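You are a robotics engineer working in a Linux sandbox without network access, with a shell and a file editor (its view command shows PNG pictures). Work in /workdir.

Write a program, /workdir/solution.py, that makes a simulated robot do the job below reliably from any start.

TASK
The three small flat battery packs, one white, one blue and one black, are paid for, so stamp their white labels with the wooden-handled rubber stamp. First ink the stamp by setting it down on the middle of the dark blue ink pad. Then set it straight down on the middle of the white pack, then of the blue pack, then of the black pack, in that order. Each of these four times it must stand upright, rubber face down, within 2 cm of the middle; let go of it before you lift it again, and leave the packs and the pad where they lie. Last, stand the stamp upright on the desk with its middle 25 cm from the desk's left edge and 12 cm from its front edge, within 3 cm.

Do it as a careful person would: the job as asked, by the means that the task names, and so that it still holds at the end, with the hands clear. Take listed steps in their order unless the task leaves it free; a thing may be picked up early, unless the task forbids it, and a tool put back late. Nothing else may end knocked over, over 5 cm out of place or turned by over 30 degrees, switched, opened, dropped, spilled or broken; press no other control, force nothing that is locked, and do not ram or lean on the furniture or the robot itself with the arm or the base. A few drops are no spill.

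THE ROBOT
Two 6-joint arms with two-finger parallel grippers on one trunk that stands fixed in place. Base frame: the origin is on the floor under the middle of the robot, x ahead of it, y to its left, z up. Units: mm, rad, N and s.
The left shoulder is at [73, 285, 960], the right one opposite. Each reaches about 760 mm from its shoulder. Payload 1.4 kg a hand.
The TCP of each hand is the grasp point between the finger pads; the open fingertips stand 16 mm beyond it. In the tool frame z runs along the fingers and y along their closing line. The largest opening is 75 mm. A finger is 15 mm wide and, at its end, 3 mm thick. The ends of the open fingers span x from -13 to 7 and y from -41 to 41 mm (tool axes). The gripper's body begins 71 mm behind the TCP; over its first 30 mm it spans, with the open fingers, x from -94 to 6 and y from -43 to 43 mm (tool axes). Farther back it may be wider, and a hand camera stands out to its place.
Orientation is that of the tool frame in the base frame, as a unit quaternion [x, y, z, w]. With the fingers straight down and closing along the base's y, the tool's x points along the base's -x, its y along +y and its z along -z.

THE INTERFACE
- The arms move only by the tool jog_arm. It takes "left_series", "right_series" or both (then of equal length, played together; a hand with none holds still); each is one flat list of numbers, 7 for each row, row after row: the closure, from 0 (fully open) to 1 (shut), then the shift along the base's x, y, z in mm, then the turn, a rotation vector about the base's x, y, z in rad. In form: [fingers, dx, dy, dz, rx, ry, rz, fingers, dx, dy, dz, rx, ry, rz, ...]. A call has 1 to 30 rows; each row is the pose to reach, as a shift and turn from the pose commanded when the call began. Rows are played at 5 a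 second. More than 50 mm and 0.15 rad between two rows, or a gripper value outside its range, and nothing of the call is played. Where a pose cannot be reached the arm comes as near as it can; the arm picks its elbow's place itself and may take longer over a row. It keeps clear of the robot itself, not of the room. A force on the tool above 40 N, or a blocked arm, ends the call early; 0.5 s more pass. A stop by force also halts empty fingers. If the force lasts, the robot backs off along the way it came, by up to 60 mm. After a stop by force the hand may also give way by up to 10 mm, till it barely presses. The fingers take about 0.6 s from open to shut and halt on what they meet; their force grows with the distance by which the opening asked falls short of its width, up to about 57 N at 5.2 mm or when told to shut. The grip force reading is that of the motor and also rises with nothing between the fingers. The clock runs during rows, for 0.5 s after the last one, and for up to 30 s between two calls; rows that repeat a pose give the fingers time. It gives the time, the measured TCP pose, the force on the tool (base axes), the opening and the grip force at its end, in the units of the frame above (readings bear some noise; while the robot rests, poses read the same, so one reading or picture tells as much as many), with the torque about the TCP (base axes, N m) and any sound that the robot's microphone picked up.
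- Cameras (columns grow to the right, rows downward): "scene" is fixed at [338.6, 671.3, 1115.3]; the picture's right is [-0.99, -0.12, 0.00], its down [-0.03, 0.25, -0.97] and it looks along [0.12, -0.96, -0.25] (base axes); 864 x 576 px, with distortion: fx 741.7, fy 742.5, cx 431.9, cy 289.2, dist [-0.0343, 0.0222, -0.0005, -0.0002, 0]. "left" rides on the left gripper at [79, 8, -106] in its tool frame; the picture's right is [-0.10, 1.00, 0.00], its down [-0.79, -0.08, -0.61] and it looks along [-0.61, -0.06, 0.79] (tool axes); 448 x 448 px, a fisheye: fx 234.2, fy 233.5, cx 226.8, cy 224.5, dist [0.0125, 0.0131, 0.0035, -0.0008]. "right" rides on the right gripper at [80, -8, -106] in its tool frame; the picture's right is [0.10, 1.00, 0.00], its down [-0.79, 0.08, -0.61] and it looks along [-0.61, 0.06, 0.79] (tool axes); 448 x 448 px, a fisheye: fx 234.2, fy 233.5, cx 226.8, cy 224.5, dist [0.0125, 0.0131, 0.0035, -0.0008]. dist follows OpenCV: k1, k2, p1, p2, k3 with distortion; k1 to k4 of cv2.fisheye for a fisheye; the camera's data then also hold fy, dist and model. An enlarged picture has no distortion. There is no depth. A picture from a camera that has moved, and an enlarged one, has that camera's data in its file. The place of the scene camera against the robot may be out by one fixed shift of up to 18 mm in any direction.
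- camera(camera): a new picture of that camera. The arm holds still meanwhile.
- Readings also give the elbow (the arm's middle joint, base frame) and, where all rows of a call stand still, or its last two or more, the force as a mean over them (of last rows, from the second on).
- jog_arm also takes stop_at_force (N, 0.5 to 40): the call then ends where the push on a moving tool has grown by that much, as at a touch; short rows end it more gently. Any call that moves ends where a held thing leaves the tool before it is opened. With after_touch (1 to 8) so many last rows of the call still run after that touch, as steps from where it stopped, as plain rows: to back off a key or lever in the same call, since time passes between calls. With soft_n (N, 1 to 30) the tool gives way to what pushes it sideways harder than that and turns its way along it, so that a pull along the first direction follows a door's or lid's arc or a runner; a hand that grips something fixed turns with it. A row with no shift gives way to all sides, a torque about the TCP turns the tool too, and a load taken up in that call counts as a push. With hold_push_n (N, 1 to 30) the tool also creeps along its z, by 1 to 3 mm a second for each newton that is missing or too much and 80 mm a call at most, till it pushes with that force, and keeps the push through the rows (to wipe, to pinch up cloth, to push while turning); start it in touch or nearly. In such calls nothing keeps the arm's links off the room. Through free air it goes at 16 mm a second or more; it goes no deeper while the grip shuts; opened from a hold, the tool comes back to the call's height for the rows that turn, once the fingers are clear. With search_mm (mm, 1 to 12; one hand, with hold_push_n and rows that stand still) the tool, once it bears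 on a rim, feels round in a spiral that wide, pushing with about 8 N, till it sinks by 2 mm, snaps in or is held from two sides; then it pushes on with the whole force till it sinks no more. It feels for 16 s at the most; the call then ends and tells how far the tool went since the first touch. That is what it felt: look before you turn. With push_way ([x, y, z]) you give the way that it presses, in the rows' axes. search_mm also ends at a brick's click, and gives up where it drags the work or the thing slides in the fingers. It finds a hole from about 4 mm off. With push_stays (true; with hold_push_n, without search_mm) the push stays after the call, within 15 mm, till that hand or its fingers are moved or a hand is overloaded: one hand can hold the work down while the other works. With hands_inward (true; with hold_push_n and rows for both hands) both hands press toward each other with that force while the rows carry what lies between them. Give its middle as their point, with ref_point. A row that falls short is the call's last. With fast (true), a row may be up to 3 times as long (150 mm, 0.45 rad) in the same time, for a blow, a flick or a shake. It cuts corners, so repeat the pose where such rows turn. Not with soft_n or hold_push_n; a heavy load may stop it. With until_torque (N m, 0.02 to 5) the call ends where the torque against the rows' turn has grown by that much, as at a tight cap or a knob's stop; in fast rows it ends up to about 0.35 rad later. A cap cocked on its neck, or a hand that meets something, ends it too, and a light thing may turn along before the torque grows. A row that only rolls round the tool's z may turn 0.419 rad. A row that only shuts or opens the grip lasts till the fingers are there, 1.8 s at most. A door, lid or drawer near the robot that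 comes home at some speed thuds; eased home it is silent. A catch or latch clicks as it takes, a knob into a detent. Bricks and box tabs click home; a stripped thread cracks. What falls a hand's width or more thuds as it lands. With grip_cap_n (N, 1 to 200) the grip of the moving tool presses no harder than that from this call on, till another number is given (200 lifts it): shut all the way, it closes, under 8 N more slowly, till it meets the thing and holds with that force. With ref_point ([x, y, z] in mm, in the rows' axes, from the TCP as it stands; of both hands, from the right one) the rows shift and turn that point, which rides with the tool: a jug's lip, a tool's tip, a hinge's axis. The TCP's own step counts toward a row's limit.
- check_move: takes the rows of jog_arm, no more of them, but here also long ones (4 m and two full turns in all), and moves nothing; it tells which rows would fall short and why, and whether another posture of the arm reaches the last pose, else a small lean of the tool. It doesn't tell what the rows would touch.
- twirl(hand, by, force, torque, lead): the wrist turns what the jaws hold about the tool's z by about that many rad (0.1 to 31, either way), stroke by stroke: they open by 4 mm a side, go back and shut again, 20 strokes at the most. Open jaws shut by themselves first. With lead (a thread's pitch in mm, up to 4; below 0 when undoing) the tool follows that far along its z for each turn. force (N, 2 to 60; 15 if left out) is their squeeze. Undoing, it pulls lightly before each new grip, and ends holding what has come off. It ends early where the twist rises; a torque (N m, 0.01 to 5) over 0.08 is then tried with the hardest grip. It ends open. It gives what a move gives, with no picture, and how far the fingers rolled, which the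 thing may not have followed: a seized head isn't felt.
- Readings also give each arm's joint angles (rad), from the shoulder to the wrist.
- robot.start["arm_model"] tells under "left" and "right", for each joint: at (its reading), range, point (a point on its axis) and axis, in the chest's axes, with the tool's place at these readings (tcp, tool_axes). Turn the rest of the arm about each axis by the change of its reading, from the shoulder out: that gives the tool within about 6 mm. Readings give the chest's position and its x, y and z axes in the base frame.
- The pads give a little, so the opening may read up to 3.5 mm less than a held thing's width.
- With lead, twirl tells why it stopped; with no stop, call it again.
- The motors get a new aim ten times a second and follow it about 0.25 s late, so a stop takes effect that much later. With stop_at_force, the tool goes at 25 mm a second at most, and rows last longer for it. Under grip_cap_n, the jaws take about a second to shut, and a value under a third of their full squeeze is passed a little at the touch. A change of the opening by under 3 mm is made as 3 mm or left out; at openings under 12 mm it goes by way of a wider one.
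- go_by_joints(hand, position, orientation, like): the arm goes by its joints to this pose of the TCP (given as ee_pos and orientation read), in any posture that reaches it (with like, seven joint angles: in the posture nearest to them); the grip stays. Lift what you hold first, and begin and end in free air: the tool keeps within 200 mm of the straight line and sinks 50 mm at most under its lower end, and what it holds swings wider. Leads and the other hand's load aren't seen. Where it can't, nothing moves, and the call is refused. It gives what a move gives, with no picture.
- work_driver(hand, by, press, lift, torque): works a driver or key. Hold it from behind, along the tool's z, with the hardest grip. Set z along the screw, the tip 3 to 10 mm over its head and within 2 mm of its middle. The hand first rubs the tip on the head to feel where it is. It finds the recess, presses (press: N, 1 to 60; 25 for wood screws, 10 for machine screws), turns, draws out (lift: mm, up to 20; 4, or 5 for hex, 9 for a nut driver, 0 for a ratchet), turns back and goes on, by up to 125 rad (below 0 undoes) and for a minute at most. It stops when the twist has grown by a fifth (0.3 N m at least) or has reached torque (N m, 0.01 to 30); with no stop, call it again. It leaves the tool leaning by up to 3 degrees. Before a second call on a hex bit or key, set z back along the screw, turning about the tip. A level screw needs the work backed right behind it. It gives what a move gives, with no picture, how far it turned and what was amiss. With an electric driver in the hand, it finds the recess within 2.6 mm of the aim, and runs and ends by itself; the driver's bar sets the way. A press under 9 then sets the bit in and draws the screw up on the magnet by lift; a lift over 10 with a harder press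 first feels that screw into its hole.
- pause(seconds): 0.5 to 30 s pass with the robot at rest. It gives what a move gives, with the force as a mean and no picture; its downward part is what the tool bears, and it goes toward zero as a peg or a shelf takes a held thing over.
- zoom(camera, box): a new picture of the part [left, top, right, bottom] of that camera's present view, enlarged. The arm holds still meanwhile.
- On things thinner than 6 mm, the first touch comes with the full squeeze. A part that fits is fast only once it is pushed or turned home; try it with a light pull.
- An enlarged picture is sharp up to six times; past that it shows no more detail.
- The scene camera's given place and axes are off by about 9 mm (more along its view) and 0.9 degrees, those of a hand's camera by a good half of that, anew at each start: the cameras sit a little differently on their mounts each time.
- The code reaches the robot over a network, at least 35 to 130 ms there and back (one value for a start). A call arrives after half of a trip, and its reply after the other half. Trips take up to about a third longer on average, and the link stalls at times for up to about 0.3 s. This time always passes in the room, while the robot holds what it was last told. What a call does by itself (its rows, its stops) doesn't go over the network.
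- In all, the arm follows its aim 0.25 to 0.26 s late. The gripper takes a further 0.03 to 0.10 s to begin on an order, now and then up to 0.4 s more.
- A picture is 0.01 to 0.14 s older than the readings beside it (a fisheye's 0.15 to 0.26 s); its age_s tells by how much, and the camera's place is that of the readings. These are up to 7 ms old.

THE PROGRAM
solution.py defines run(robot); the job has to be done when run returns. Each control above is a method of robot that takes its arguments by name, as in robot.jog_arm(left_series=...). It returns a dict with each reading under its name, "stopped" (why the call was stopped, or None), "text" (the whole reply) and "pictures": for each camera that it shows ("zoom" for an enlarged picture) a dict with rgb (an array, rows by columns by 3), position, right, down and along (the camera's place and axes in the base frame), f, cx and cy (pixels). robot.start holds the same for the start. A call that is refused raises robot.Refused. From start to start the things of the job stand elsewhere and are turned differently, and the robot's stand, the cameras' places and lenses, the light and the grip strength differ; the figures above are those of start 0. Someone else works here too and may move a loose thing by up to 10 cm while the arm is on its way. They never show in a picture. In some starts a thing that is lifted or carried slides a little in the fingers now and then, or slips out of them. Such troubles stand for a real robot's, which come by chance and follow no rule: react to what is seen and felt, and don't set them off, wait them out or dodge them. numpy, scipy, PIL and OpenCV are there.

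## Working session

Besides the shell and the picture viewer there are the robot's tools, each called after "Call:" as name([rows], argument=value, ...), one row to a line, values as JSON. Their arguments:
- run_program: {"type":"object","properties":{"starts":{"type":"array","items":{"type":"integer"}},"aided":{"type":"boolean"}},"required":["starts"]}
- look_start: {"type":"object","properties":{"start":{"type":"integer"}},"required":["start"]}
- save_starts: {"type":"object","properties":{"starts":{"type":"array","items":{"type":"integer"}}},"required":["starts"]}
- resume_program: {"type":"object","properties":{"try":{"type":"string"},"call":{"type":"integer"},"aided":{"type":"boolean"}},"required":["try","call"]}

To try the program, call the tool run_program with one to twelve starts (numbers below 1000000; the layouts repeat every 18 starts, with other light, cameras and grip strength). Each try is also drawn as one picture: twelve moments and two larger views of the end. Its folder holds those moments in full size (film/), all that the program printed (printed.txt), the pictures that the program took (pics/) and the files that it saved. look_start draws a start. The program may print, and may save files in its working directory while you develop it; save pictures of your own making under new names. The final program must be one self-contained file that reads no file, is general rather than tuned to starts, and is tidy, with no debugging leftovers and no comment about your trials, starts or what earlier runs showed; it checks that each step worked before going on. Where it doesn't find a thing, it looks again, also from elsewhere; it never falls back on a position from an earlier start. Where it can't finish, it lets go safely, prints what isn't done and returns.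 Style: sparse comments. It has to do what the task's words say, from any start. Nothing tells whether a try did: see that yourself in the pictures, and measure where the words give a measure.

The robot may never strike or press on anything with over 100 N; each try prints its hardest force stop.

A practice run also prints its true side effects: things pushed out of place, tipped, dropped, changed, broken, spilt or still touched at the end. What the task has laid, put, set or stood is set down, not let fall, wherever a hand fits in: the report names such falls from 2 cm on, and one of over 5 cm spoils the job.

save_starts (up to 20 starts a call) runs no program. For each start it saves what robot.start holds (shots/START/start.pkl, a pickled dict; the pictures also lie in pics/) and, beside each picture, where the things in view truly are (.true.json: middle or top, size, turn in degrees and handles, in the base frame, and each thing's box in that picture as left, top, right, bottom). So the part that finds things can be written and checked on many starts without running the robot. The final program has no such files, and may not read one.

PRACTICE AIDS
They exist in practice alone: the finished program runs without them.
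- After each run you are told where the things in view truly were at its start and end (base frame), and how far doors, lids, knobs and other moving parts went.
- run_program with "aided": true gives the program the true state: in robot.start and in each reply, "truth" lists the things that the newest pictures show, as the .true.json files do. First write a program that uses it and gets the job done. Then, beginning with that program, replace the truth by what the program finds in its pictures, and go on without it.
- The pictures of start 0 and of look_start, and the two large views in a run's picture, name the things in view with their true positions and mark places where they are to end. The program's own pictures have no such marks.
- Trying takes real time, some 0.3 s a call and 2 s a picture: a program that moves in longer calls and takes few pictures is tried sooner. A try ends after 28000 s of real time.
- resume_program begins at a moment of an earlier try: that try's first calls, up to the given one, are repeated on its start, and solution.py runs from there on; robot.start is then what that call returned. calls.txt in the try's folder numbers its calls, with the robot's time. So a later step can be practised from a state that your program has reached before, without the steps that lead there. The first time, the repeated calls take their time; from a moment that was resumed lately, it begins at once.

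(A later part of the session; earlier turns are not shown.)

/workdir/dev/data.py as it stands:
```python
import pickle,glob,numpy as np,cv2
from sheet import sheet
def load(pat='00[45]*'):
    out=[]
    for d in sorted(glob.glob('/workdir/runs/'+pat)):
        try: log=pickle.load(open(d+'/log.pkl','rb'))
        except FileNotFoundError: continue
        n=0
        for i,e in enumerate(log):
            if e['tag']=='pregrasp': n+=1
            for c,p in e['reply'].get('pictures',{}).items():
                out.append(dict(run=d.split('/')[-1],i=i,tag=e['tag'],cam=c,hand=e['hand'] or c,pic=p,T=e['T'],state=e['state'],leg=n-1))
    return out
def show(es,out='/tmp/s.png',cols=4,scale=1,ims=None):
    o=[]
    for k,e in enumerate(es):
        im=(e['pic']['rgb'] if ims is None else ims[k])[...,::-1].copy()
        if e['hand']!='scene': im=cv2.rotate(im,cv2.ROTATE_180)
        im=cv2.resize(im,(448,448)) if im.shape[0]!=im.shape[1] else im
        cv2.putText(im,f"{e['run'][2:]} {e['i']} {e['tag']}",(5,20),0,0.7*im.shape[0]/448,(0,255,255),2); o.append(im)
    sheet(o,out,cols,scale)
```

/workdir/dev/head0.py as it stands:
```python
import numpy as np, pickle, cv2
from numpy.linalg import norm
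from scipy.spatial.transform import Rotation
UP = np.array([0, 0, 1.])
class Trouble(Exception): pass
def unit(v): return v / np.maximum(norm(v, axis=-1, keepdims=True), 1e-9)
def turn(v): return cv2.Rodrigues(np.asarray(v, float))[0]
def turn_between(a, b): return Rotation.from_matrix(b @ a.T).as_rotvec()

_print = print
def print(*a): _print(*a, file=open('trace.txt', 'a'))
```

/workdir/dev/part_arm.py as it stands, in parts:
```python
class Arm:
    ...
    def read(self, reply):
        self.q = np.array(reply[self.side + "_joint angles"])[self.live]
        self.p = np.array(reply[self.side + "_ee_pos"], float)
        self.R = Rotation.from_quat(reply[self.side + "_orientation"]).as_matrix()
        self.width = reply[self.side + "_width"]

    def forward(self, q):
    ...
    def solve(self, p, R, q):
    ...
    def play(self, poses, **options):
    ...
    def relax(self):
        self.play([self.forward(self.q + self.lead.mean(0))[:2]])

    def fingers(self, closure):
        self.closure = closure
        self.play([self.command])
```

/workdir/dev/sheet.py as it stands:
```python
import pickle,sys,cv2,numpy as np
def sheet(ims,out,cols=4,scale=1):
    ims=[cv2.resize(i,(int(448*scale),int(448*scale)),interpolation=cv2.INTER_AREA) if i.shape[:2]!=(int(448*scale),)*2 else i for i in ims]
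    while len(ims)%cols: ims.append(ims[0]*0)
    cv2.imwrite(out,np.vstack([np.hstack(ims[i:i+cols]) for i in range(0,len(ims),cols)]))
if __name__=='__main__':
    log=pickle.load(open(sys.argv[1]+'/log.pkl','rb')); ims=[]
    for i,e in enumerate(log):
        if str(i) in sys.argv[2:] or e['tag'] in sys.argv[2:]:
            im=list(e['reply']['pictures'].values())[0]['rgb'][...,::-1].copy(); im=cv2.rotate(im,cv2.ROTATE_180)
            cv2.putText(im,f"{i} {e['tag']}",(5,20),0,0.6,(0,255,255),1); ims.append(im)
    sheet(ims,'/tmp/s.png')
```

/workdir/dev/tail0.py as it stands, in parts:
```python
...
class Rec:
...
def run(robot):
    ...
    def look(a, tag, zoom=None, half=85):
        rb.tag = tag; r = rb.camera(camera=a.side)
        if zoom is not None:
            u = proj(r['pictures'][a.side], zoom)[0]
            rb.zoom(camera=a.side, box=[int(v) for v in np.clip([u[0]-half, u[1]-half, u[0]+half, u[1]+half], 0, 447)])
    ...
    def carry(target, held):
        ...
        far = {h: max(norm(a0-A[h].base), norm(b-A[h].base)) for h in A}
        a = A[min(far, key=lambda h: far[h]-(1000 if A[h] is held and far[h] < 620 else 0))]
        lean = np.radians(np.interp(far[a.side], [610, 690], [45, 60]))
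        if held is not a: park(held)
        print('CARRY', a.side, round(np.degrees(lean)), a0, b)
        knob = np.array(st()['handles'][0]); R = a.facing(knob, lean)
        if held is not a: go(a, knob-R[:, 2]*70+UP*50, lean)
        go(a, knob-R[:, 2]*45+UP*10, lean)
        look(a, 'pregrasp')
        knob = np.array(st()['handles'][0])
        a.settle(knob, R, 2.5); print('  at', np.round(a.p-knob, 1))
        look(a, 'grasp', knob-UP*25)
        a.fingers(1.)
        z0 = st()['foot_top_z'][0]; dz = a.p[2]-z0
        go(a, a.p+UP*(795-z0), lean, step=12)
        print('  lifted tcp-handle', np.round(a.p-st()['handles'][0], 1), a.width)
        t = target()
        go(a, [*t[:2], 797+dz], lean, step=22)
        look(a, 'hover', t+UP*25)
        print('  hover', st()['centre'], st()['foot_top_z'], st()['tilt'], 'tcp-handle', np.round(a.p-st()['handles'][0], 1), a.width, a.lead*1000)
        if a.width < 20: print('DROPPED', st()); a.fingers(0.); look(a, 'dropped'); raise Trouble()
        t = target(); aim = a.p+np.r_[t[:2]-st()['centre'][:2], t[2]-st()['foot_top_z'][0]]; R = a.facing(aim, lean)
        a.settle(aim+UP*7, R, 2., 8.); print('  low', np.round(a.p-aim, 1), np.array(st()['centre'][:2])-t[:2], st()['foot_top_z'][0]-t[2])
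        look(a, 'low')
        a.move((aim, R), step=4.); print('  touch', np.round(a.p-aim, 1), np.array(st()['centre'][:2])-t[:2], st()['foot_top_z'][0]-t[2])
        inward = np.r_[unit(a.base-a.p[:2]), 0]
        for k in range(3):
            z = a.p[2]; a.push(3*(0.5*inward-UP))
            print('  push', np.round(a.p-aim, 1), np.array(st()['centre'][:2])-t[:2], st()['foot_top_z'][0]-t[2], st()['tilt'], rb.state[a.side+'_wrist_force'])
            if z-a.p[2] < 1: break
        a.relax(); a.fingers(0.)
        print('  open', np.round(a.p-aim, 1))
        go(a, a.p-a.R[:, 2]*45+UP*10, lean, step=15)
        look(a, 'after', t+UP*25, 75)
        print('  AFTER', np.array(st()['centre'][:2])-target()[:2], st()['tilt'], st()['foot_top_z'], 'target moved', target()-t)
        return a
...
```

Call:
run_program(starts=[13,14], aided=true)

```text
start 13: the program crashed; ended at 0 s after 0 calls; force stops 0; side effects: none; picture: runs/008_start13/film.png
truly, at the start (base frame, mm): rubber stamp middle [586.0, -106.0, 799.0], turned -90.0 degrees; open ink pad middle [622.0, -30.0, 765.0], turned 1.0 degrees; white cell pack middle [552.0, -281.0, 765.0], turned -11.0 degrees; blue cell pack middle [505.0, -183.0, 765.0], turned -29.0 degrees; black cell pack middle [517.0, -100.0, 765.0], turned -92.0 degrees; repair desk middle [790.0, -450.0, 380.0], turned -90.0 degrees; repair card middle [710.0, -20.0, 760.0], turned -86.0 degrees
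truly, at the end (base frame, mm): rubber stamp middle [586.0, -106.0, 799.0], turned -90.0 degrees; open ink pad middle [622.0, -30.0, 765.0], turned 1.0 degrees; white cell pack middle [552.0, -281.0, 765.0], turned -11.0 degrees; blue cell pack middle [505.0, -183.0, 765.0], turned -29.0 degrees; black cell pack middle [517.0, -100.0, 765.0], turned -92.0 degrees; repair desk middle [790.0, -450.0, 380.0], turned -90.0 degrees; repair card middle [710.0, -20.0, 760.0], turned -86.0 degrees
Traceback (most recent call last):
  File "solution.py", line 194, in run
    park(L)
    ~~~~^^^
  File "solution.py", line 151, in park
    go(a, [300, a.base[1]*1.1, 990], 0.2)
    ~~^^^^^^^^^^^^^^^^^^^^^^^^^^^^^^^^^^^
  File "solution.py", line 147, in go
    p = np.array(p, float); a.move((p, a.facing(p, lean, roll)), step=step); print('  go', np.round(p), 'err', np.round(a.p-p, 1))
                            ~~~~~~^^^^^^^^^^^^^^^^^^^^^^^^^^^^^^^^^^^^^^^^^
  File "solution.py", line 96, in move
    if not self.play(poses + poses[-1:]):
           ~~~~~~~~~^^^^^^^^^^^^^^^^^^^^
  File "solution.py", line 64, in play
    for first in range(0, len(rows), 30):
                              ^^^^
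UnboundLocalError: cannot access local variable 'rows' where it is not associated with a value

start 14: the program crashed; ended at 0 s after 0 calls; force stops 0; side effects: none; picture: runs/008_start14/film.png
truly, at the start (base frame, mm): rubber stamp middle [440.0, 96.0, 799.0], turned -90.0 degrees; open ink pad middle [542.0, -34.0, 765.0], turned 152.0 degrees; white cell pack middle [575.0, -144.0, 765.0], turned 104.0 degrees; blue cell pack middle [620.0, -223.0, 765.0], turned -51.0 degrees; black cell pack middle [427.0, -48.0, 765.0], turned -47.0 degrees; repair desk middle [790.0, -400.0, 380.0], turned -90.0 degrees; brass screw middle [703.0, -180.0, 775.0], turned 94.0 degrees; brass screw middle [704.0, -162.0, 775.0], turned -156.0 degrees; screw dish middle [715.0, -165.0, 772.0], turned -90.0 degrees; brass screw middle [728.0, -168.0, 775.0], turned -36.0 degrees; brass screw middle [726.0, -151.0, 775.0], turned -106.0 degrees
truly, at the end (base frame, mm): rubber stamp middle [440.0, 96.0, 799.0], turned -90.0 degrees; open ink pad middle [542.0, -34.0, 765.0], turned 152.0 degrees; white cell pack middle [575.0, -144.0, 765.0], turned 104.0 degrees; blue cell pack middle [620.0, -223.0, 765.0], turned -51.0 degrees; black cell pack middle [427.0, -48.0, 765.0], turned -47.0 degrees; repair desk middle [790.0, -400.0, 380.0], turned -90.0 degrees; brass screw middle [703.0, -180.0, 775.0], turned 94.0 degrees; brass screw middle [704.0, -162.0, 775.0], turned -156.0 degrees; screw dish middle [715.0, -165.0, 772.0], turned -90.0 degrees; brass screw middle [728.0, -168.0, 775.0], turned -36.0 degrees; brass screw middle [726.0, -151.0, 775.0], turned -106.0 degrees
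Traceback (most recent call last):
  File "solution.py", line 194, in run
    park(L)
    ~~~~^^^
  File "solution.py", line 151, in park
    go(a, [300, a.base[1]*1.1, 990], 0.2)
    ~~^^^^^^^^^^^^^^^^^^^^^^^^^^^^^^^^^^^
  File "solution.py", line 147, in go
    p = np.array(p, float); a.move((p, a.facing(p, lean, roll)), step=step); print('  go', np.round(p), 'err', np.round(a.p-p, 1))
                            ~~~~~~^^^^^^^^^^^^^^^^^^^^^^^^^^^^^^^^^^^^^^^^^
  File "solution.py", line 96, in move
    if not self.play(poses + poses[-1:]):
           ~~~~~~~~~^^^^^^^^^^^^^^^^^^^^
  File "solution.py", line 64, in play
    for first in range(0, len(rows), 30):
                              ^^^^
UnboundLocalError: cannot access local variable 'rows' where it is not associated with a value
```

```bash
cd /workdir && sed -i 's/for first in range(0, len(rows), 30)/for first in range(0, len(poses), 30)/' dev/part_arm.py && cat dev/head0.py dev/part_arm.py dev/tail1.py > solution.py
```

```text
(no output)
```

Call:
run_program(starts=[13,14], aided=true)

```text
start 13: the program ran to its end; ended at 135 s after 135 calls; force stops 0; side effects: none; picture: runs/009_start13/film.png
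truly, at the start (base frame, mm): rubber stamp middle [586.0, -106.0, 799.0], turned -90.0 degrees; open ink pad middle [622.0, -30.0, 765.0], turned 1.0 degrees; white cell pack middle [552.0, -281.0, 765.0], turned -11.0 degrees; blue cell pack middle [505.0, -183.0, 765.0], turned -29.0 degrees; black cell pack middle [517.0, -100.0, 765.0], turned -92.0 degrees; repair desk middle [790.0, -450.0, 380.0], turned -90.0 degrees; repair card middle [710.0, -20.0, 760.0], turned -86.0 degrees
truly, at the end (base frame, mm): rubber stamp middle [522.0, 101.0, 799.0], turned -67.0 degrees; open ink pad middle [622.0, -30.0, 765.0], turned 1.0 degrees; white cell pack middle [552.0, -281.0, 765.0], turned -11.0 degrees; blue cell pack middle [506.0, -183.0, 765.0], turned -29.0 degrees; black cell pack middle [519.0, -99.0, 765.0], turned -92.0 degrees; repair desk middle [790.0, -450.0, 380.0], turned -90.0 degrees; brass screw middle [703.0, -230.0, 775.0], turned 94.0 degrees; brass screw middle [704.0, -212.0, 775.0], turned -156.0 degrees; screw dish middle [715.0, -215.0, 772.0], turned -90.0 degrees; brass screw middle [726.0, -201.0, 775.0], turned -106.0 degrees; brass screw middle [728.0, -218.0, 775.0], turned -36.0 degrees; repair card middle [710.0, -20.0, 760.0], turned -86.0 degrees
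truly, parts that move: parts scale tare button slides from 0 (shut) to 2 (open) mm: -0 at the start, -0 to -0 on the way, -0 at the end

start 14: the program ran to its end; ended at 141 s after 142 calls; force stops 0; side effects: none; picture: runs/009_start14/film.png
truly, at the start (base frame, mm): rubber stamp middle [440.0, 96.0, 799.0], turned -90.0 degrees; open ink pad middle [542.0, -34.0, 765.0], turned 152.0 degrees; white cell pack middle [575.0, -144.0, 765.0], turned 104.0 degrees; blue cell pack middle [620.0, -223.0, 765.0], turned -51.0 degrees; black cell pack middle [427.0, -48.0, 765.0], turned -47.0 degrees; repair desk middle [790.0, -400.0, 380.0], turned -90.0 degrees; brass screw middle [703.0, -180.0, 775.0], turned 94.0 degrees; brass screw middle [704.0, -162.0, 775.0], turned -156.0 degrees; screw dish middle [715.0, -165.0, 772.0], turned -90.0 degrees; brass screw middle [728.0, -168.0, 775.0], turned -36.0 degrees; brass screw middle [726.0, -151.0, 775.0], turned -106.0 degrees
truly, at the end (base frame, mm): rubber stamp middle [521.0, 149.0, 799.0], turned -76.0 degrees; open ink pad middle [542.0, -34.0, 765.0], turned 152.0 degrees; white cell pack middle [575.0, -144.0, 765.0], turned 104.0 degrees; blue cell pack middle [621.0, -223.0, 765.0], turned -52.0 degrees; black cell pack middle [428.0, -48.0, 765.0], turned -48.0 degrees; repair desk middle [790.0, -400.0, 380.0], turned -90.0 degrees; brass screw middle [703.0, -180.0, 775.0], turned 94.0 degrees; brass screw middle [704.0, -162.0, 775.0], turned -156.0 degrees; screw dish middle [715.0, -165.0, 772.0], turned -90.0 degrees; brass screw middle [726.0, -151.0, 775.0], turned -106.0 degrees; brass screw middle [728.0, -168.0, 775.0], turned -36.0 degrees; repair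 card middle [710.0, 30.0, 760.0], turned -86.0 degrees; blue pry tool middle [841.0, -280.0, 764.0], turned -83.0 degrees
truly, parts that move: parts scale tare button slides from 0 (shut) to 2 (open) mm: -0 at the start, -0 to -0 on the way, -0 at the end
```

```bash
cd /workdir && for s in 13 14; do echo == $s; grep -E "CARRY|touch|press|back|open|AFTER" runs/009_start$s/trace.txt; done; cd dev && python3 - <<'E'
from data import *
es=[e for e in load('009*') if e['tag'] in('end_zoom',)]
es+= [e for e in load('009*') if e['tag'] in('after_zoom',) and e['leg']==4]
show(es,cols=4)
E
```

```text
== 13
CARRY right 48 [ 586. -106.] [622. -30.]
  touch [-1.3 -0.5  0.4] [-2.  0.] 1.0
  press 2 [-0.3 -0.3 -1.9] [ -2.   5.   5. -18.   2.   0.] [0. 1.] 0.0 0 [-3.2, -1.8, 3.6] [-0.01, 0.14, 0.01]
  press 4 [ 0.6  0.  -2.5] [ -2.   7.   7. -26.   0.   2.] [1. 1.] 0.0 0 [-3.6, -2.4, 4.5] [-0.09, 0.18, 0.03]
  press 6 [ 1.   0.1 -3.5] [ -2.  10.   5. -28.  -2.   0.] [1. 1.] 0.0 0 [-5.0, -3.8, 6.8] [-0.12, 0.24, -0.05]
  back [ 1.2  1.2 -0.6] [  0.   7.   0. -23.   0.   0.] [2. 2.] 0.0 0 [-0.9, -0.2, 1.9]
  open [ 1.6  1.4 -0.1]
  AFTER [2. 2.] 0 [771.0, 849.0] target moved [0. 0. 0.]
CARRY right 48 [624. -28.] [ 552. -281.]
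  touch [0.  0.3 1.3] [1. 0.] 3.0
  press 2 [ 0.   0.1 -1.8] [  0.   9.   7. -18.  -2.  -2.] [1. 1.] 0.0 0 [0.0, 1.4, 3.2] [-0.03, 0.18, -0.03]
  press 4 [-0.1  0.2 -2.5] [  0.   9.   7. -19.   0.  -2.] [1. 1.] 0.0 1 [-0.4, 1.1, 5.2] [-0.03, 0.19, -0.01]
  back [ 0.5  0.1 -0.9] [ -2.   7.   4. -12.  -4.  -2.] [1. 0.] 0.0 1 [-0.4, -0.1, -0.8]
  open [ 0.8  0.6 -0.4]
  AFTER [1. 1.] 0 [770.0, 848.0] target moved [0. 0. 0.]
CARRY right 45 [ 553. -280.] [ 505. -183.]
  touch [-1.1 -0.5 -1.3] [-1.  0.] 0.0
  press 2 [-1.  -0.5 -1.9] [  0.   2.   7. -14.   0.   0.] [0. 0.] 0.0 0 [-3.0, -0.8, 3.5] [0.0, 0.0, -0.01]
  press 4 [-0.3 -0.2 -2.5] [  0.   4.  11. -26.   0.   2.] [1. 0.] 0.0 1 [-3.5, -1.0, 4.8] [-0.04, 0.13, 0.03]
  press 6 [-0.4 -0.1 -3.3] [  2.   6.  12. -30.   4.   2.] [1. 0.] 0.0 1 [-2.3, 0.0, 6.7] [-0.1, 0.19, 0.02]
  press 8 [-0.2  0.  -3.7] [  2.   7.  16. -38.   4.   2.] [1. 0.] 0.0 1 [-1.1, -2.4, 8.2] [-0.08, 0.24, 0.01]
  back [ 0.7 -0.3 -1.5] [  2.   2.   9. -24.   4.   0.] [1. 0.] 0.0 0 [-3.1, -1.2, -0.3]
  open [ 1.1 -0.7 -0.8]
  AFTER [0. 0.] 0 [770.0, 848.0] target moved [1. 0. 0.]
CARRY right 45 [ 506. -183.] [ 517. -100.]
  touch [-0.1 -0.8  0.3] [ 0. -1.] 1.0
  press 2 [ 0.5 -0.2 -1. ] [  0.   2.   9. -20.  -2.  -2.] [ 1. -1.] 0.0 1 [1.1, 0.6, 3.6] [0.0, 0.15, -0.04]
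  press 4 [ 0.5  0.2 -1.8] [  2.   4.  14. -33.   0.  -2.] [2. 0.] 0.0 1 [-1.3, -0.7, 5.7] [0.0, 0.15, -0.02]
  press 6 [ 0.9  0.6 -2.5] [  0.   5.  18. -40.  -3.  -2.] [2. 0.] 0.0 1 [-2.1, -1.0, 6.0] [0.01, 0.17, -0.02]
  press 8 [ 1.1  0.9 -3. ] [  2.   7.  19. -45.  -2.   0.] [3. 1.] 0.0 1 [-1.4, -0.2, 8.9] [-0.03, 0.24, -0.02]
  press 10 [ 1.2  1.1 -3.7] [  2.   9.  23. -54.  -2.  -2.] [3. 1.] 0.0 1 [-1.1, -0.1, 10.6] [-0.05, 0.28, -0.01]
  press 12 [ 1.9  1.5 -4.4] [  2.  10.  28. -69.  -3.   0.] [4. 1.] -1.0 1 [-2.2, -1.6, 15.5] [-0.07, 0.5, 0.0]
  back [ 3.4  1.6 -0.3] [  2.   5.  12. -45.  -2.  -2.] [4. 2.] 0.0 1 [-0.4, 0.3, -1.3]
  open [3.8 1.5 0. ]
  AFTER [2. 0.] 0 [770.0, 848.0] target moved [2. 1. 0.]
CARRY right 45 [521. -99.] [520. 100.]
  touch [-0.3 -0.7 -0.1] [ 1. -1.] 0.0
  press 2 [ 1.1  0.7 -1.4] [  2.   3.   4. -16.   2.   2.] [2. 0.] 0.0 1 [-3.2, -4.5, 2.6] [0.0, 0.13, 0.07]
  press 4 [ 1.4  1.6 -1.7] [  2.   5.   7. -26.   2.   2.] [3. 1.] 0.0 1 [-4.5, -5.2, 4.0] [-0.01, 0.11, 0.04]
  back [ 1.1  1.6 -0.3] [  2.   2.   4. -18.   0.   2.] [2. 1.] 0.0 1 [-3.1, -2.8, 0.2]
  open [1.2 1.2 0.1]
  AFTER [2. 1.] 0 [760.0, 838.0] target moved [0. 0. 0.]
== 14
CARRY right 45 [440.  96.] [542. -34.]
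  touch [0.8 1.6 4. ] [2. 1.] 4.0
  press 2 [-0.9  0.5 -0.5] [ 0.  5.  9. -7.  0.  0.] [0. 0.] 0.0 1 [-1.4, 0.0, 3.7] [-0.1, 0.13, 0.02]
  press 4 [-0.4  0.3 -1.1] [ -2.   5.  13. -15.   0.  -2.] [0. 0.] 0.0 1 [-0.6, 0.6, 5.8] [-0.18, 0.27, -0.04]
  press 6 [ 0.2  0.7 -1.8] [ -2.   5.  20. -29.   0.   0.] [1. 1.] 0.0 0 [-0.5, 0.7, 7.6] [-0.19, 0.29, -0.06]
  back [ 0.3 -0.2  0. ] [-3.  5.  4. -5. -2.  0.] [0. 0.] 0.0 0 [0.8, 0.5, 1.0]
  open [1.2 2.6 2.5]
  AFTER [0. 0.] 0 [771.0, 849.0] target moved [0. 0. 0.]
CARRY right 45 [542. -34.] [ 575. -144.]
  touch [-0.1 -0.1 -1. ] [ 0. -1.] 0.0
  press 2 [ 1.3 -0.2 -1.1] [ -2.   0.   9. -21.  -2.   0.] [2. 0.] 0.0 1 [1.2, 0.6, 4.5] [-0.06, 0.17, -0.01]
  press 4 [ 1.7 -0.2 -1.5] [ -2.   2.  14. -30.  -2.   0.] [2. 0.] 0.0 1 [-0.8, 0.6, 5.2] [-0.1, 0.16, -0.02]
  back [ 1.7 -0.3 -1. ] [ -2.   0.  10. -26.  -2.   0.] [2. 0.] 0.0 1 [-4.3, -0.4, 2.0]
  open [ 1.9  1.2 -0.3]
  AFTER [3. 0.] 0 [770.0, 848.0] target moved [0. 0. 0.]
CARRY right 45 [ 578. -144.] [ 620. -223.]
  touch [-1.  -0.3 -0.4] [-2.  0.] 0.0
  press 2 [-0.1 -0.1 -1.6] [  0.   1.   8. -21.   0.   0.] [0. 0.] 0.0 2 [-2.7, 0.0, 3.1] [-0.01, 0.09, 0.05]
  press 4 [ 1.4  0.1 -2.2] [  0.   3.  10. -33.  -2.   0.] [2. 0.] -1.0 2 [-4.0, -0.1, 3.5] [-0.01, 0.1, 0.03]
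  press 6 [ 2.4  0.8 -2.8] [  1.   7.  12. -42.   0.   2.] [2. 0.] -1.0 2 [-6.0, -1.1, 6.3] [0.07, 0.12, 0.06]
  press 8 [ 3.9  0.9 -2.8] [  0.   8.  14. -56.   0.   4.] [4. 1.] -1.0 3 [-3.4, -0.4, 7.8] [-0.01, 0.09, 0.05]
  back [ 4.4  0.5 -1. ] [  0.   8.   3. -40.  -2.   4.] [3. 0.] -1.0 3 [-2.6, 0.1, 0.4]
  open [ 4.6  2.2 -0.4]
  AFTER [ 1. -1.] 0 [770.0, 848.0] target moved [1. 0. 0.]
CARRY right 45 [ 622. -224.] [427. -48.]
  touch [ 0.1  0.  -0.9] [0. 2.] 0.0
  press 2 [ 0.4  0.1 -1.3] [  0.   0.   5. -10.  -2.   0.] [0. 2.] 0.0 1 [0.1, 0.3, 4.1] [-0.1, 0.16, 0.04]
  press 4 [ 0.3  0.2 -1.5] [  0.   0.   8. -19.   0.   0.] [0. 2.] 0.0 2 [-0.8, 0.1, 5.3] [-0.04, 0.15, 0.02]
  press 6 [ 0.6  0.2 -1.8] [  0.   1.  14. -30.  -2.   0.] [1. 2.] -1.0 2 [-0.8, 0.8, 6.6] [-0.15, 0.19, 0.02]
  press 8 [ 1.5  1.  -2.2] [  0.   5.  17. -45.  -2.   2.] [2. 3.] 0.0 1 [-0.8, -0.6, 8.1] [-0.08, 0.15, 0.04]
  press 10 [ 1.9  1.7 -2.9] [  2.   7.  21. -56.   0.   2.] [2. 3.] 0.0 1 [-2.4, -2.6, 9.0] [-0.04, 0.12, 0.08]
  press 12 [ 2.8  2.7 -3.4] [  2.  12.  26. -75.   2.   3.] [3. 4.] 0.0 1 [-2.9, -1.8, 11.0] [-0.02, 0.11, 0.05]
  back [ 4.6  2.2 -1.2] [ -2.  10.   5. -40.   0.   7.] [3. 3.] -1.0 2 [-2.2, -0.2, -1.1]
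  open [ 4.8  2.6 -0.9]
  AFTER [1. 3.] 0 [770.0, 848.0] target moved [1. 0. 0.]
CARRY left 45 [429. -45.] [520. 150.]
  touch [-1.  -0.3 -0.2] [-1.  0.] 0.0
  press 2 [-0.5 -0.4 -0.6] [ -2.   0.   7. -18.  -3.   0.] [0. 0.] 0.0 3 [-1.7, -0.2, 4.3] [0.08, 0.1, 0.04]
  press 4 [ 0.2 -0.6 -1.2] [ -2.   2.  16. -37.  -1.   0.] [1. 0.] 0.0 3 [-4.4, 0.8, 5.7] [0.12, 0.07, 0.05]
  back [ 0.3 -0.6  0.1] [  0.   0.  13. -30.  -1.   0.] [1. 0.] 0.0 3 [-1.3, 0.1, 1.0]
  open [ 0.9 -1.4  0.7]
  AFTER [ 1. -1.] 0 [760.0, 838.0] target moved [0. 0. 0.]
```

View /tmp/s.png

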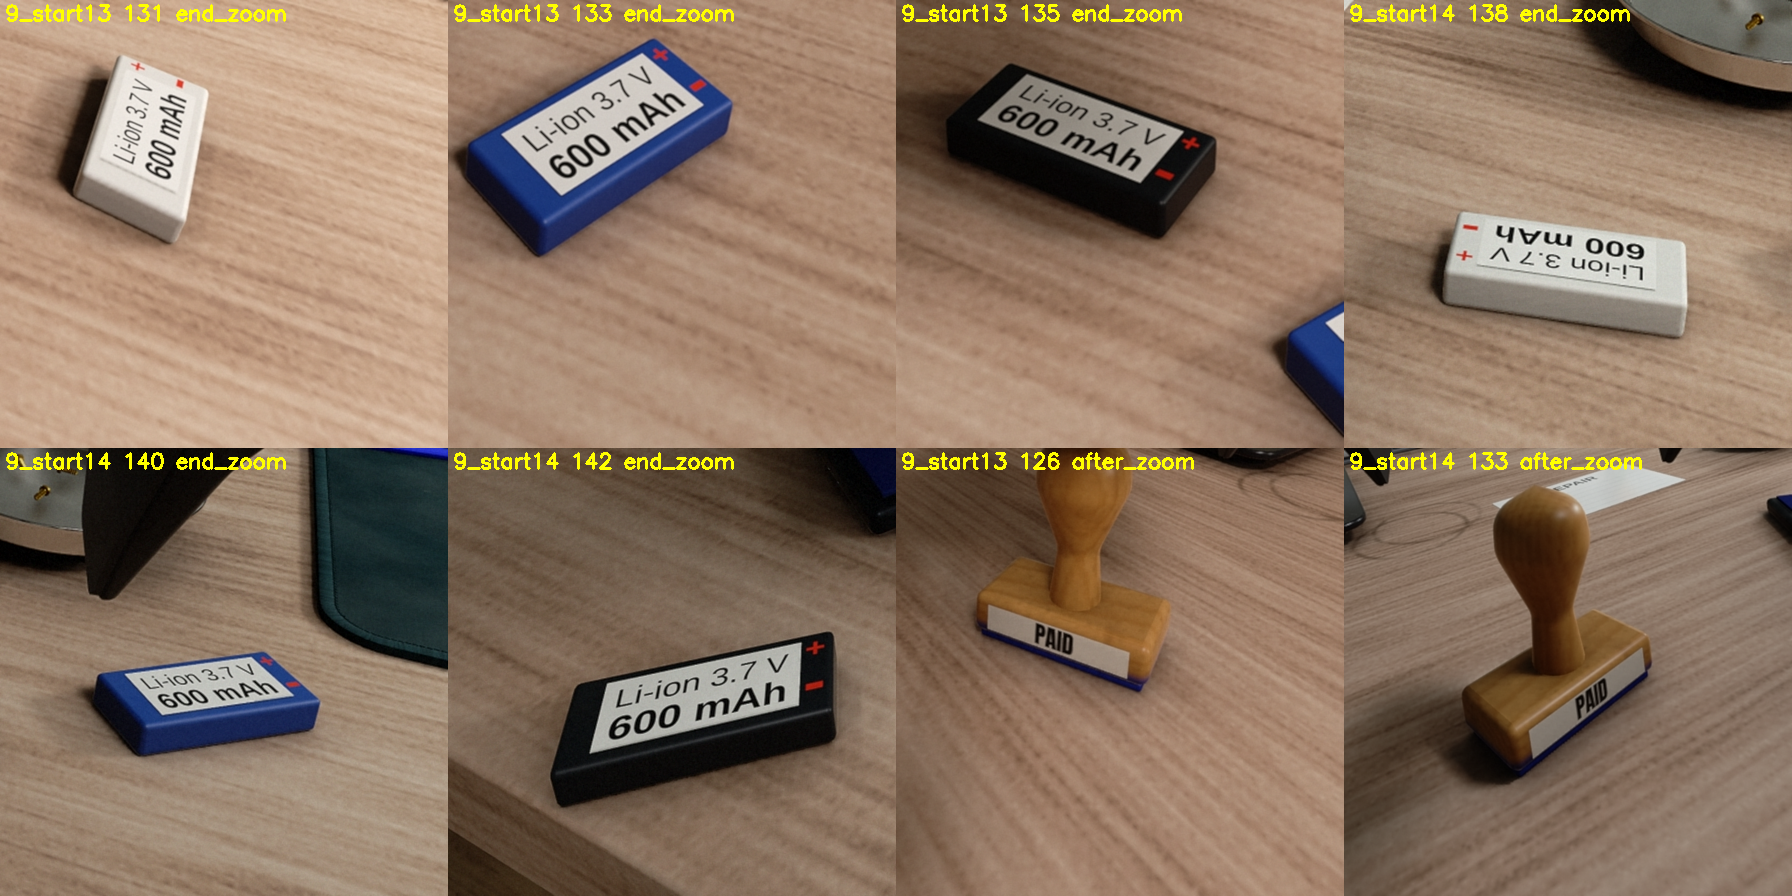

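```bash
cd /workdir/dev && python3 - <<'E'
from data import *
D=load('005_start[358]')
es=[]
for r in sorted({e['run'] for e in D}):
    for tag,leg in (('survey',-1),('pregrasp',1),('hover',2),('after',3)):
        es.append([e for e in D if e['run']==r and e['tag']==tag and e['leg']==leg][-1])
show(es,cols=4)
E
```

```text
(no output)
```

View /tmp/s.png

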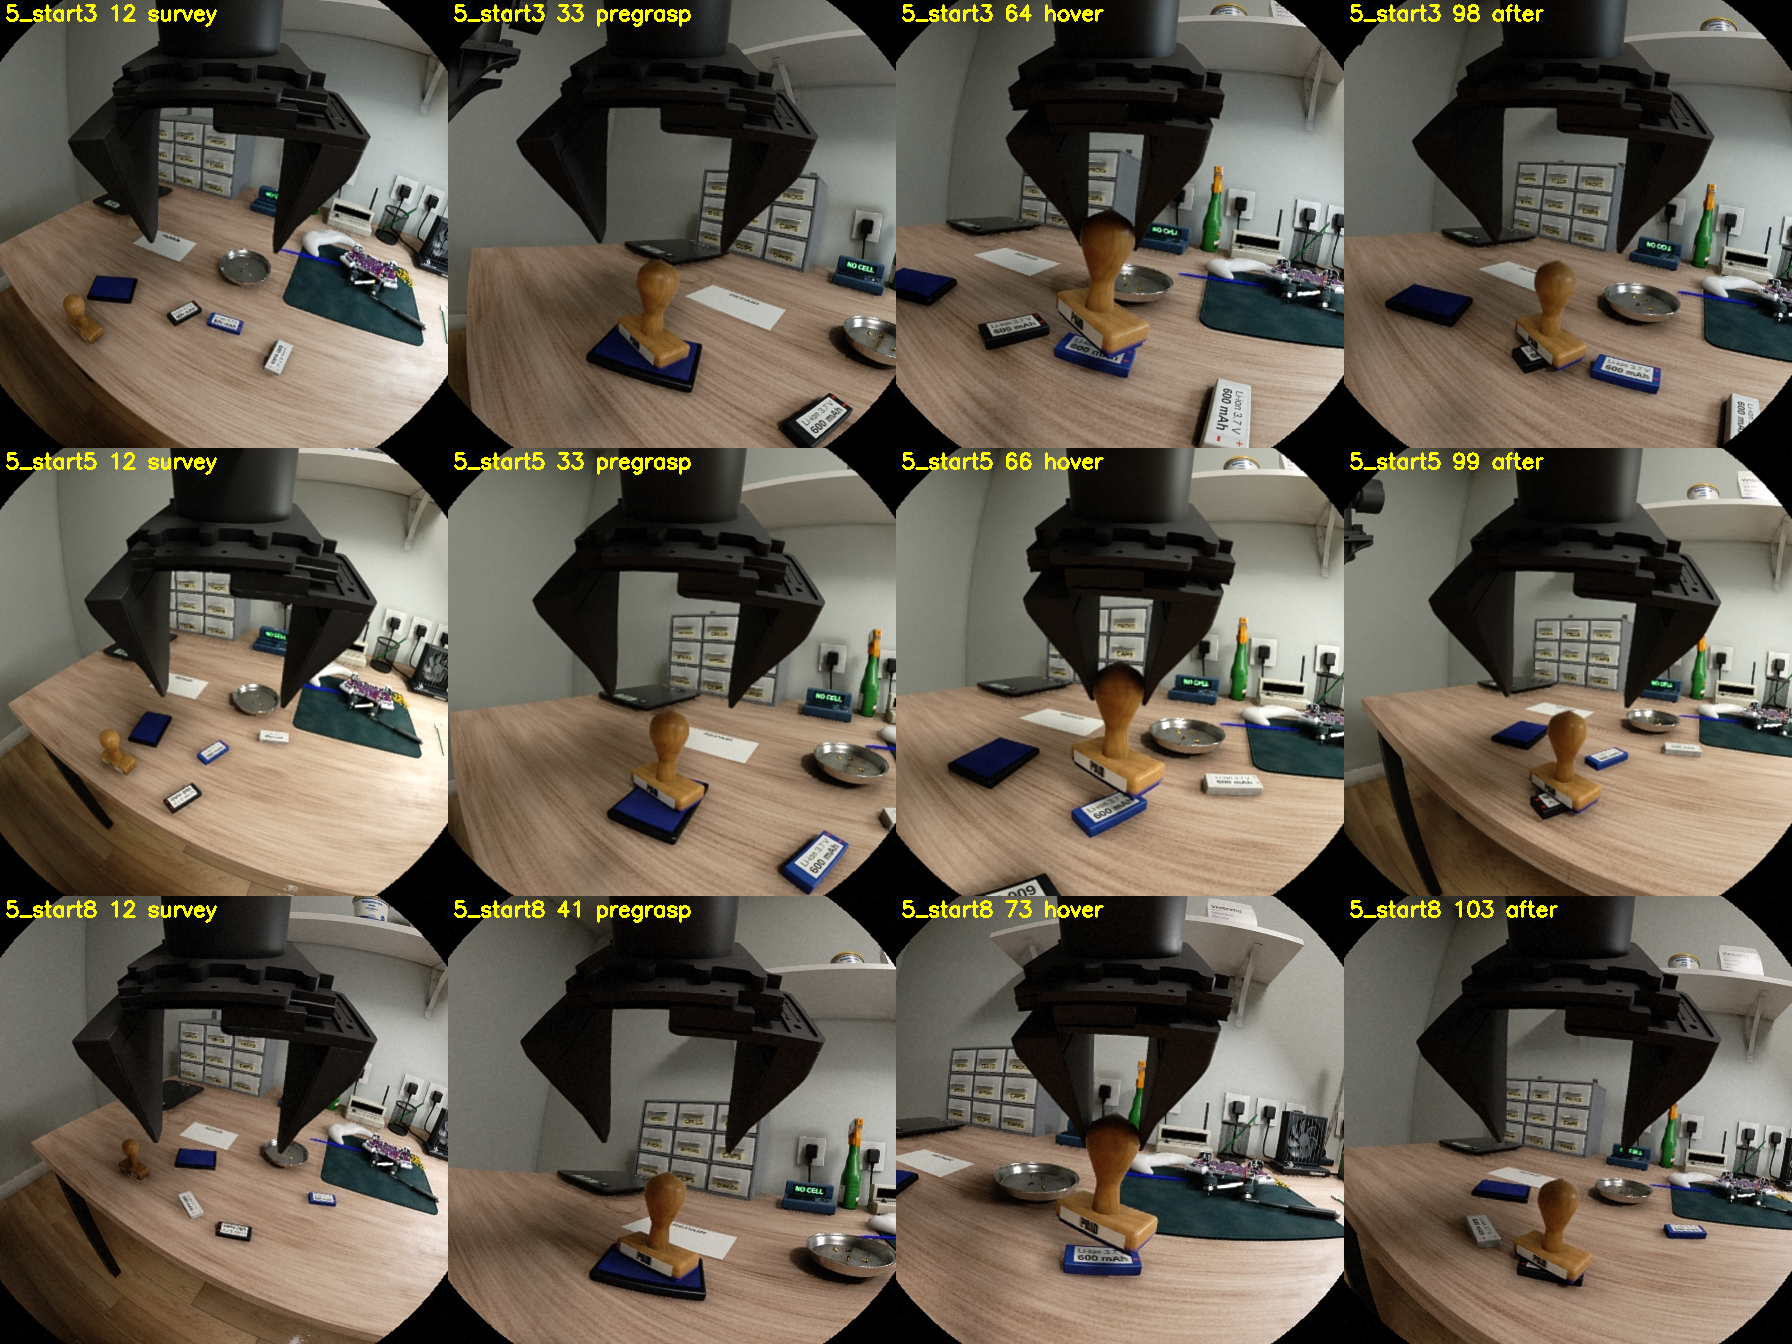

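```bash
cd /workdir && python3 - <<'E'
s=open('dev/tail0.py').read()
old=s[s.index("        inward = np.r_"):s.index("        a.relax(); a.fingers(0.)")]
new="""        K = np.array([80, 80, 80, 80, 10, 10.]); q0 = a.q.copy(); J = a.forward(q0)[2]; qc = a.solve(*a.command, q0)[0]
        a.play([a.forward(qc-J[2]/1000*f/K)[:2] for f in (1, 2, 3, 4, 5, 5)])
        print('  press', np.round(a.p-aim, 1), np.round((a.q-q0)*1000), np.array(st()['centre'][:2])-t[:2], st()['foot_top_z'][0]-t[2], st()['tilt'], rb.state[a.side+'_wrist_force'])
        a.play([a.forward(qc-J[2]/1000*f/K)[:2] for f in (4, 3, 2, 1, 0)])
"""
s=s.replace(old,new)
s=s.replace("""        look(a, 'pregrasp')
        knob =""","""        look(a, 'pregrasp', knob-UP*25, 70)
        if norm(knob-st()['handles'][0]) > 5: print('STAMP MOVED', knob, st())
        knob =""").replace("""        t = target(); aim""","""        if norm(t-target()) > 5: print('TARGET MOVED', t, target())
        t = target(); aim""")
open('dev/tail0.py','w').write(s)
E
cat dev/head0.py dev/part_arm.py dev/tail0.py > solution.py
```

```text
(no output)
```

Call:
run_program(starts=[200,201,202,203,204,205,206,207], aided=true)

```text
start 200: the program ran to its end; ended at 131 s after 127 calls; force stops 0; side effects: none; picture: runs/010_start200/film.png
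truly, at the start (base frame, mm): rubber stamp middle [462.0, 72.0, 799.0], turned -90.0 degrees; open ink pad middle [570.0, -9.0, 765.0], turned -70.0 degrees; white cell pack middle [523.0, -292.0, 765.0], turned 7.0 degrees; blue cell pack middle [452.0, -211.0, 765.0], turned 130.0 degrees; black cell pack middle [379.0, -206.0, 765.0], turned 170.0 degrees; repair desk middle [740.0, -400.0, 380.0], turned -90.0 degrees; screw dish middle [665.0, -165.0, 772.0], turned -90.0 degrees
truly, at the end (base frame, mm): rubber stamp middle [473.0, 152.0, 799.0], turned -85.0 degrees; open ink pad middle [570.0, -9.0, 765.0], turned -70.0 degrees; white cell pack middle [523.0, -292.0, 765.0], turned 8.0 degrees; blue cell pack middle [452.0, -211.0, 765.0], turned 130.0 degrees; black cell pack middle [379.0, -206.0, 765.0], turned 170.0 degrees; repair desk middle [740.0, -400.0, 380.0], turned -90.0 degrees
truly, parts that move: parts scale tare button slides from 0 (shut) to 2 (open) mm: -0 at the start, -0 to -0 on the way, -0 at the end; charge key slides from 0 (shut) to 2 (open) mm: -0 at the start, -0 to -0 on the way, -0 at the end; left trigger turns from 0 (shut) to 18 (open) degrees: -0 at the start, -0 to -0 on the way, -0 at the end; right trigger turns from 0 (shut) to 18 (open) degrees: -0 at the start, -0 to -0 on the way, -0 at the end

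start 201: the program ran to its end; ended at 146 s after 134 calls; force stops 0; side effects: none; picture: runs/010_start201/film.png
truly, at the start (base frame, mm): rubber stamp middle [400.0, 36.0, 799.0], turned -90.0 degrees; open ink pad middle [488.0, 65.0, 765.0], turned 122.0 degrees; white cell pack middle [517.0, -235.0, 765.0], turned 176.0 degrees; blue cell pack middle [536.0, -139.0, 765.0], turned -81.0 degrees; black cell pack middle [520.0, -73.0, 765.0], turned -22.0 degrees; repair desk middle [740.0, -350.0, 380.0], turned -90.0 degrees; repair card middle [660.0, 80.0, 760.0], turned -86.0 degrees; brass screw middle [653.0, -130.0, 775.0], turned 94.0 degrees; brass screw middle [654.0, -112.0, 775.0], turned -156.0 degrees; screw dish middle [665.0, -115.0, 772.0], turned -90.0 degrees; brass screw middle [678.0, -118.0, 775.0], turned -36.0 degrees; brass screw middle [676.0, -101.0, 775.0], turned -106.0 degrees
truly, at the end (base frame, mm): rubber stamp middle [471.0, 199.0, 799.0], turned -82.0 degrees; open ink pad middle [488.0, 65.0, 765.0], turned 122.0 degrees; white cell pack middle [517.0, -235.0, 765.0], turned 176.0 degrees; blue cell pack middle [536.0, -139.0, 765.0], turned -81.0 degrees; black cell pack middle [520.0, -73.0, 765.0], turned -22.0 degrees; repair desk middle [740.0, -350.0, 380.0], turned -90.0 degrees
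truly, parts that move: parts scale tare button slides from 0 (shut) to 2 (open) mm: -0 at the start, -0 to -0 on the way, -0 at the end

start 202: the program ran to its end; ended at 152 s after 134 calls; force stops 0; side effects: none; picture: runs/010_start202/film.png
truly, at the start (base frame, mm): rubber stamp middle [427.0, -40.0, 799.0], turned -90.0 degrees; open ink pad middle [540.0, -13.0, 765.0], turned 126.0 degrees; white cell pack middle [596.0, -201.0, 765.0], turned -116.0 degrees; blue cell pack middle [517.0, -184.0, 765.0], turned -101.0 degrees; black cell pack middle [476.0, -112.0, 765.0], turned -83.0 degrees; repair desk middle [790.0, -350.0, 380.0], turned -90.0 degrees; brass screw middle [703.0, -130.0, 775.0], turned 94.0 degrees; brass screw middle [704.0, -112.0, 775.0], turned -156.0 degrees; screw dish middle [715.0, -115.0, 772.0], turned -90.0 degrees; brass screw middle [728.0, -118.0, 775.0], turned -36.0 degrees; brass screw middle [726.0, -101.0, 775.0], turned -106.0 degrees; repair card middle [710.0, 80.0, 760.0], turned -86.0 degrees
truly, at the end (base frame, mm): rubber stamp middle [521.0, 200.0, 799.0], turned -67.0 degrees; open ink pad middle [540.0, -13.0, 765.0], turned 126.0 degrees; white cell pack middle [596.0, -201.0, 765.0], turned -116.0 degrees; blue cell pack middle [517.0, -184.0, 765.0], turned -101.0 degrees; black cell pack middle [476.0, -112.0, 765.0], turned -83.0 degrees; repair desk middle [790.0, -350.0, 380.0], turned -90.0 degrees
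truly, parts that move: parts scale tare button slides from 0 (shut) to 2 (open) mm: -0 at the start, -0 to -0 on the way, -0 at the end; left trigger turns from 0 (shut) to 18 (open) degrees: -0 at the start, -0 to -0 on the way, -0 at the end

start 203: the program ran to its end; ended at 151 s after 132 calls; force stops 0; side effects: none; picture: runs/010_start203/film.png
truly, at the start (base frame, mm): rubber stamp middle [456.0, 39.0, 799.0], turned -90.0 degrees; open ink pad middle [551.0, 41.0, 765.0], turned -167.0 degrees; white cell pack middle [632.0, -178.0, 765.0], turned -76.0 degrees; blue cell pack middle [554.0, -92.0, 765.0], turned -23.0 degrees; black cell pack middle [453.0, -92.0, 765.0], turned 156.0 degrees; repair desk middle [790.0, -350.0, 380.0], turned -90.0 degrees; repair card middle [710.0, 80.0, 760.0], turned -86.0 degrees; screw dish middle [715.0, -115.0, 772.0], turned -90.0 degrees; parts scale tare button middle [754.0, 265.0, 779.0], slid to -0.0 (shut 0.0, open 2.0)
truly, at the end (base frame, mm): rubber stamp middle [523.0, 201.0, 799.0], turned -70.0 degrees; open ink pad middle [551.0, 41.0, 765.0], turned -167.0 degrees; white cell pack middle [632.0, -178.0, 765.0], turned -76.0 degrees; blue cell pack middle [554.0, -92.0, 765.0], turned -23.0 degrees; black cell pack middle [453.0, -92.0, 765.0], turned 156.0 degrees; repair desk middle [790.0, -350.0, 380.0], turned -90.0 degrees
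truly, parts that move: parts scale tare button slides from 0 (shut) to 2 (open) mm: -0 at the start, -0 to -0 on the way, -0 at the end; charge key slides from 0 (shut) to 2 (open) mm: -0 at the start, -0 to -0 on the way, -0 at the end; inner thumbstick turns from 0 (shut) to 22 (open) degrees: 0 at the start, 0 to 0 on the way, 0 at the end

start 204: the program ran to its end; ended at 145 s after 128 calls; force stops 0; side effects: none; picture: runs/010_start204/film.png
truly, at the start (base frame, mm): rubber stamp middle [396.0, -13.0, 799.0], turned -90.0 degrees; open ink pad middle [551.0, -24.0, 765.0], turned 83.0 degrees; white cell pack middle [528.0, -118.0, 765.0], turned -79.0 degrees; blue cell pack middle [470.0, -286.0, 765.0], turned -87.0 degrees; black cell pack middle [379.0, -279.0, 765.0], turned -107.0 degrees; repair desk middle [740.0, -400.0, 380.0], turned -90.0 degrees; brass screw middle [653.0, -180.0, 775.0], turned 94.0 degrees; brass screw middle [654.0, -162.0, 775.0], turned -156.0 degrees; screw dish middle [665.0, -165.0, 772.0], turned -90.0 degrees; brass screw middle [678.0, -168.0, 775.0], turned -36.0 degrees; brass screw middle [676.0, -151.0, 775.0], turned -106.0 degrees; repair card middle [660.0, 30.0, 760.0], turned -86.0 degrees; black precision screwdriver middle [697.0, -487.0, 769.0], turned 161.0 degrees; grey-faced rumble motor middle [738.0, -432.0, 772.0], turned -86.0 degrees; work mat middle [753.0, -403.0, 761.0], turned -90.0 degrees
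truly, at the end (base frame, mm): rubber stamp middle [471.0, 153.0, 799.0], turned -84.0 degrees; open ink pad middle [551.0, -24.0, 765.0], turned 83.0 degrees; white cell pack middle [528.0, -118.0, 765.0], turned -79.0 degrees; blue cell pack middle [470.0, -286.0, 765.0], turned -86.0 degrees; black cell pack middle [379.0, -279.0, 765.0], turned -107.0 degrees; repair desk middle [740.0, -400.0, 380.0], turned -90.0 degrees; brass screw middle [653.0, -180.0, 775.0], turned 94.0 degrees; brass screw middle [654.0, -162.0, 775.0], turned -156.0 degrees
truly, parts that move: parts scale tare button slides from 0 (shut) to 2 (open) mm: -0 at the start, -0 to -0 on the way, -0 at the end

start 205: the program ran to its end; ended at 138 s after 127 calls; force stops 0; side effects: none; picture: runs/010_start205/film.png
truly, at the start (base frame, mm): rubber stamp middle [449.0, -2.0, 799.0], turned -90.0 degrees; open ink pad middle [536.0, 22.0, 765.0], turned -104.0 degrees; white cell pack middle [623.0, -74.0, 765.0], turned -69.0 degrees; blue cell pack middle [485.0, -267.0, 765.0], turned -109.0 degrees; black cell pack middle [432.0, -153.0, 765.0], turned 97.0 degrees; repair desk middle [790.0, -400.0, 380.0], turned -90.0 degrees; brass screw middle [703.0, -180.0, 775.0], turned 94.0 degrees; brass screw middle [704.0, -162.0, 775.0], turned -156.0 degrees; repair card middle [710.0, 30.0, 760.0], turned -86.0 degrees; screw dish middle [715.0, -165.0, 772.0], turned -90.0 degrees; brass screw middle [728.0, -168.0, 775.0], turned -36.0 degrees; brass screw middle [726.0, -151.0, 775.0], turned -106.0 degrees
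truly, at the end (base frame, mm): rubber stamp middle [522.0, 150.0, 799.0], turned -71.0 degrees; open ink pad middle [536.0, 22.0, 765.0], turned -104.0 degrees; white cell pack middle [623.0, -74.0, 765.0], turned -69.0 degrees; blue cell pack middle [485.0, -267.0, 765.0], turned -109.0 degrees; black cell pack middle [432.0, -153.0, 765.0], turned 97.0 degrees; repair desk middle [790.0, -400.0, 380.0], turned -90.0 degrees
truly, parts that move: parts scale tare button slides from 0 (shut) to 2 (open) mm: -0 at the start, -0 to -0 on the way, -0 at the end

start 206: the program ran to its end; ended at 156 s after 137 calls; force stops 0; side effects: none; picture: runs/010_start206/film.png
truly, at the start (base frame, mm): rubber stamp middle [554.0, 84.0, 799.0], turned -90.0 degrees; open ink pad middle [656.0, 1.0, 765.0], turned -63.0 degrees; white cell pack middle [543.0, -60.0, 765.0], turned -122.0 degrees; blue cell pack middle [670.0, -267.0, 765.0], turned -74.0 degrees; black cell pack middle [531.0, -148.0, 765.0], turned 107.0 degrees; repair desk middle [840.0, -400.0, 380.0], turned -90.0 degrees
truly, at the end (base frame, mm): rubber stamp middle [574.0, 150.0, 799.0], turned -74.0 degrees; open ink pad middle [656.0, 1.0, 765.0], turned -63.0 degrees; white cell pack middle [543.0, -60.0, 765.0], turned -122.0 degrees; blue cell pack middle [670.0, -267.0, 765.0], turned -74.0 degrees; black cell pack middle [531.0, -148.0, 765.0], turned 107.0 degrees; repair desk middle [840.0, -400.0, 380.0], turned -90.0 degrees
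truly, parts that move: parts scale tare button slides from 0 (shut) to 2 (open) mm: -0 at the start, -0 to -0 on the way, -0 at the end; charge key slides from 0 (shut) to 2 (open) mm: -0 at the start, -0 to -0 on the way, -0 at the end; left trigger turns from 0 (shut) to 18 (open) degrees: -0 at the start, -0 to -0 on the way, -0 at the end; inner thumbstick turns from 0 (shut) to 22 (open) degrees: 0 at the start, 0 to 0 on the way, 0 at the end

start 207: the program ran to its end; ended at 153 s after 130 calls; force stops 0; side effects: none; picture: runs/010_start207/film.png
truly, at the start (base frame, mm): rubber stamp middle [389.0, 30.0, 799.0], turned -90.0 degrees; open ink pad middle [485.0, -18.0, 765.0], turned 58.0 degrees; white cell pack middle [534.0, -299.0, 765.0], turned 47.0 degrees; blue cell pack middle [586.0, -66.0, 765.0], turned -88.0 degrees; black cell pack middle [402.0, -289.0, 765.0], turned 118.0 degrees; repair desk middle [740.0, -400.0, 380.0], turned -90.0 degrees; screw dish middle [665.0, -165.0, 772.0], turned -90.0 degrees; repair card middle [660.0, 30.0, 760.0], turned -86.0 degrees
truly, at the end (base frame, mm): rubber stamp middle [470.0, 151.0, 799.0], turned -81.0 degrees; open ink pad middle [485.0, -18.0, 765.0], turned 58.0 degrees; white cell pack middle [534.0, -299.0, 765.0], turned 47.0 degrees; blue cell pack middle [586.0, -66.0, 765.0], turned -88.0 degrees; black cell pack middle [402.0, -289.0, 765.0], turned 118.0 degrees; repair desk middle [740.0, -400.0, 380.0], turned -90.0 degrees
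truly, parts that move: parts scale tare button slides from 0 (shut) to 2 (open) mm: -0 at the start, -0 to -0 on the way, -0 at the end; inner thumbstick turns from 0 (shut) to 22 (open) degrees: 0 at the start, 0 to 0 on the way, 0 at the end; charge key slides from 0 (shut) to 2 (open) mm: -0 at the start, -0 to -0 on the way, -0 at the end
```

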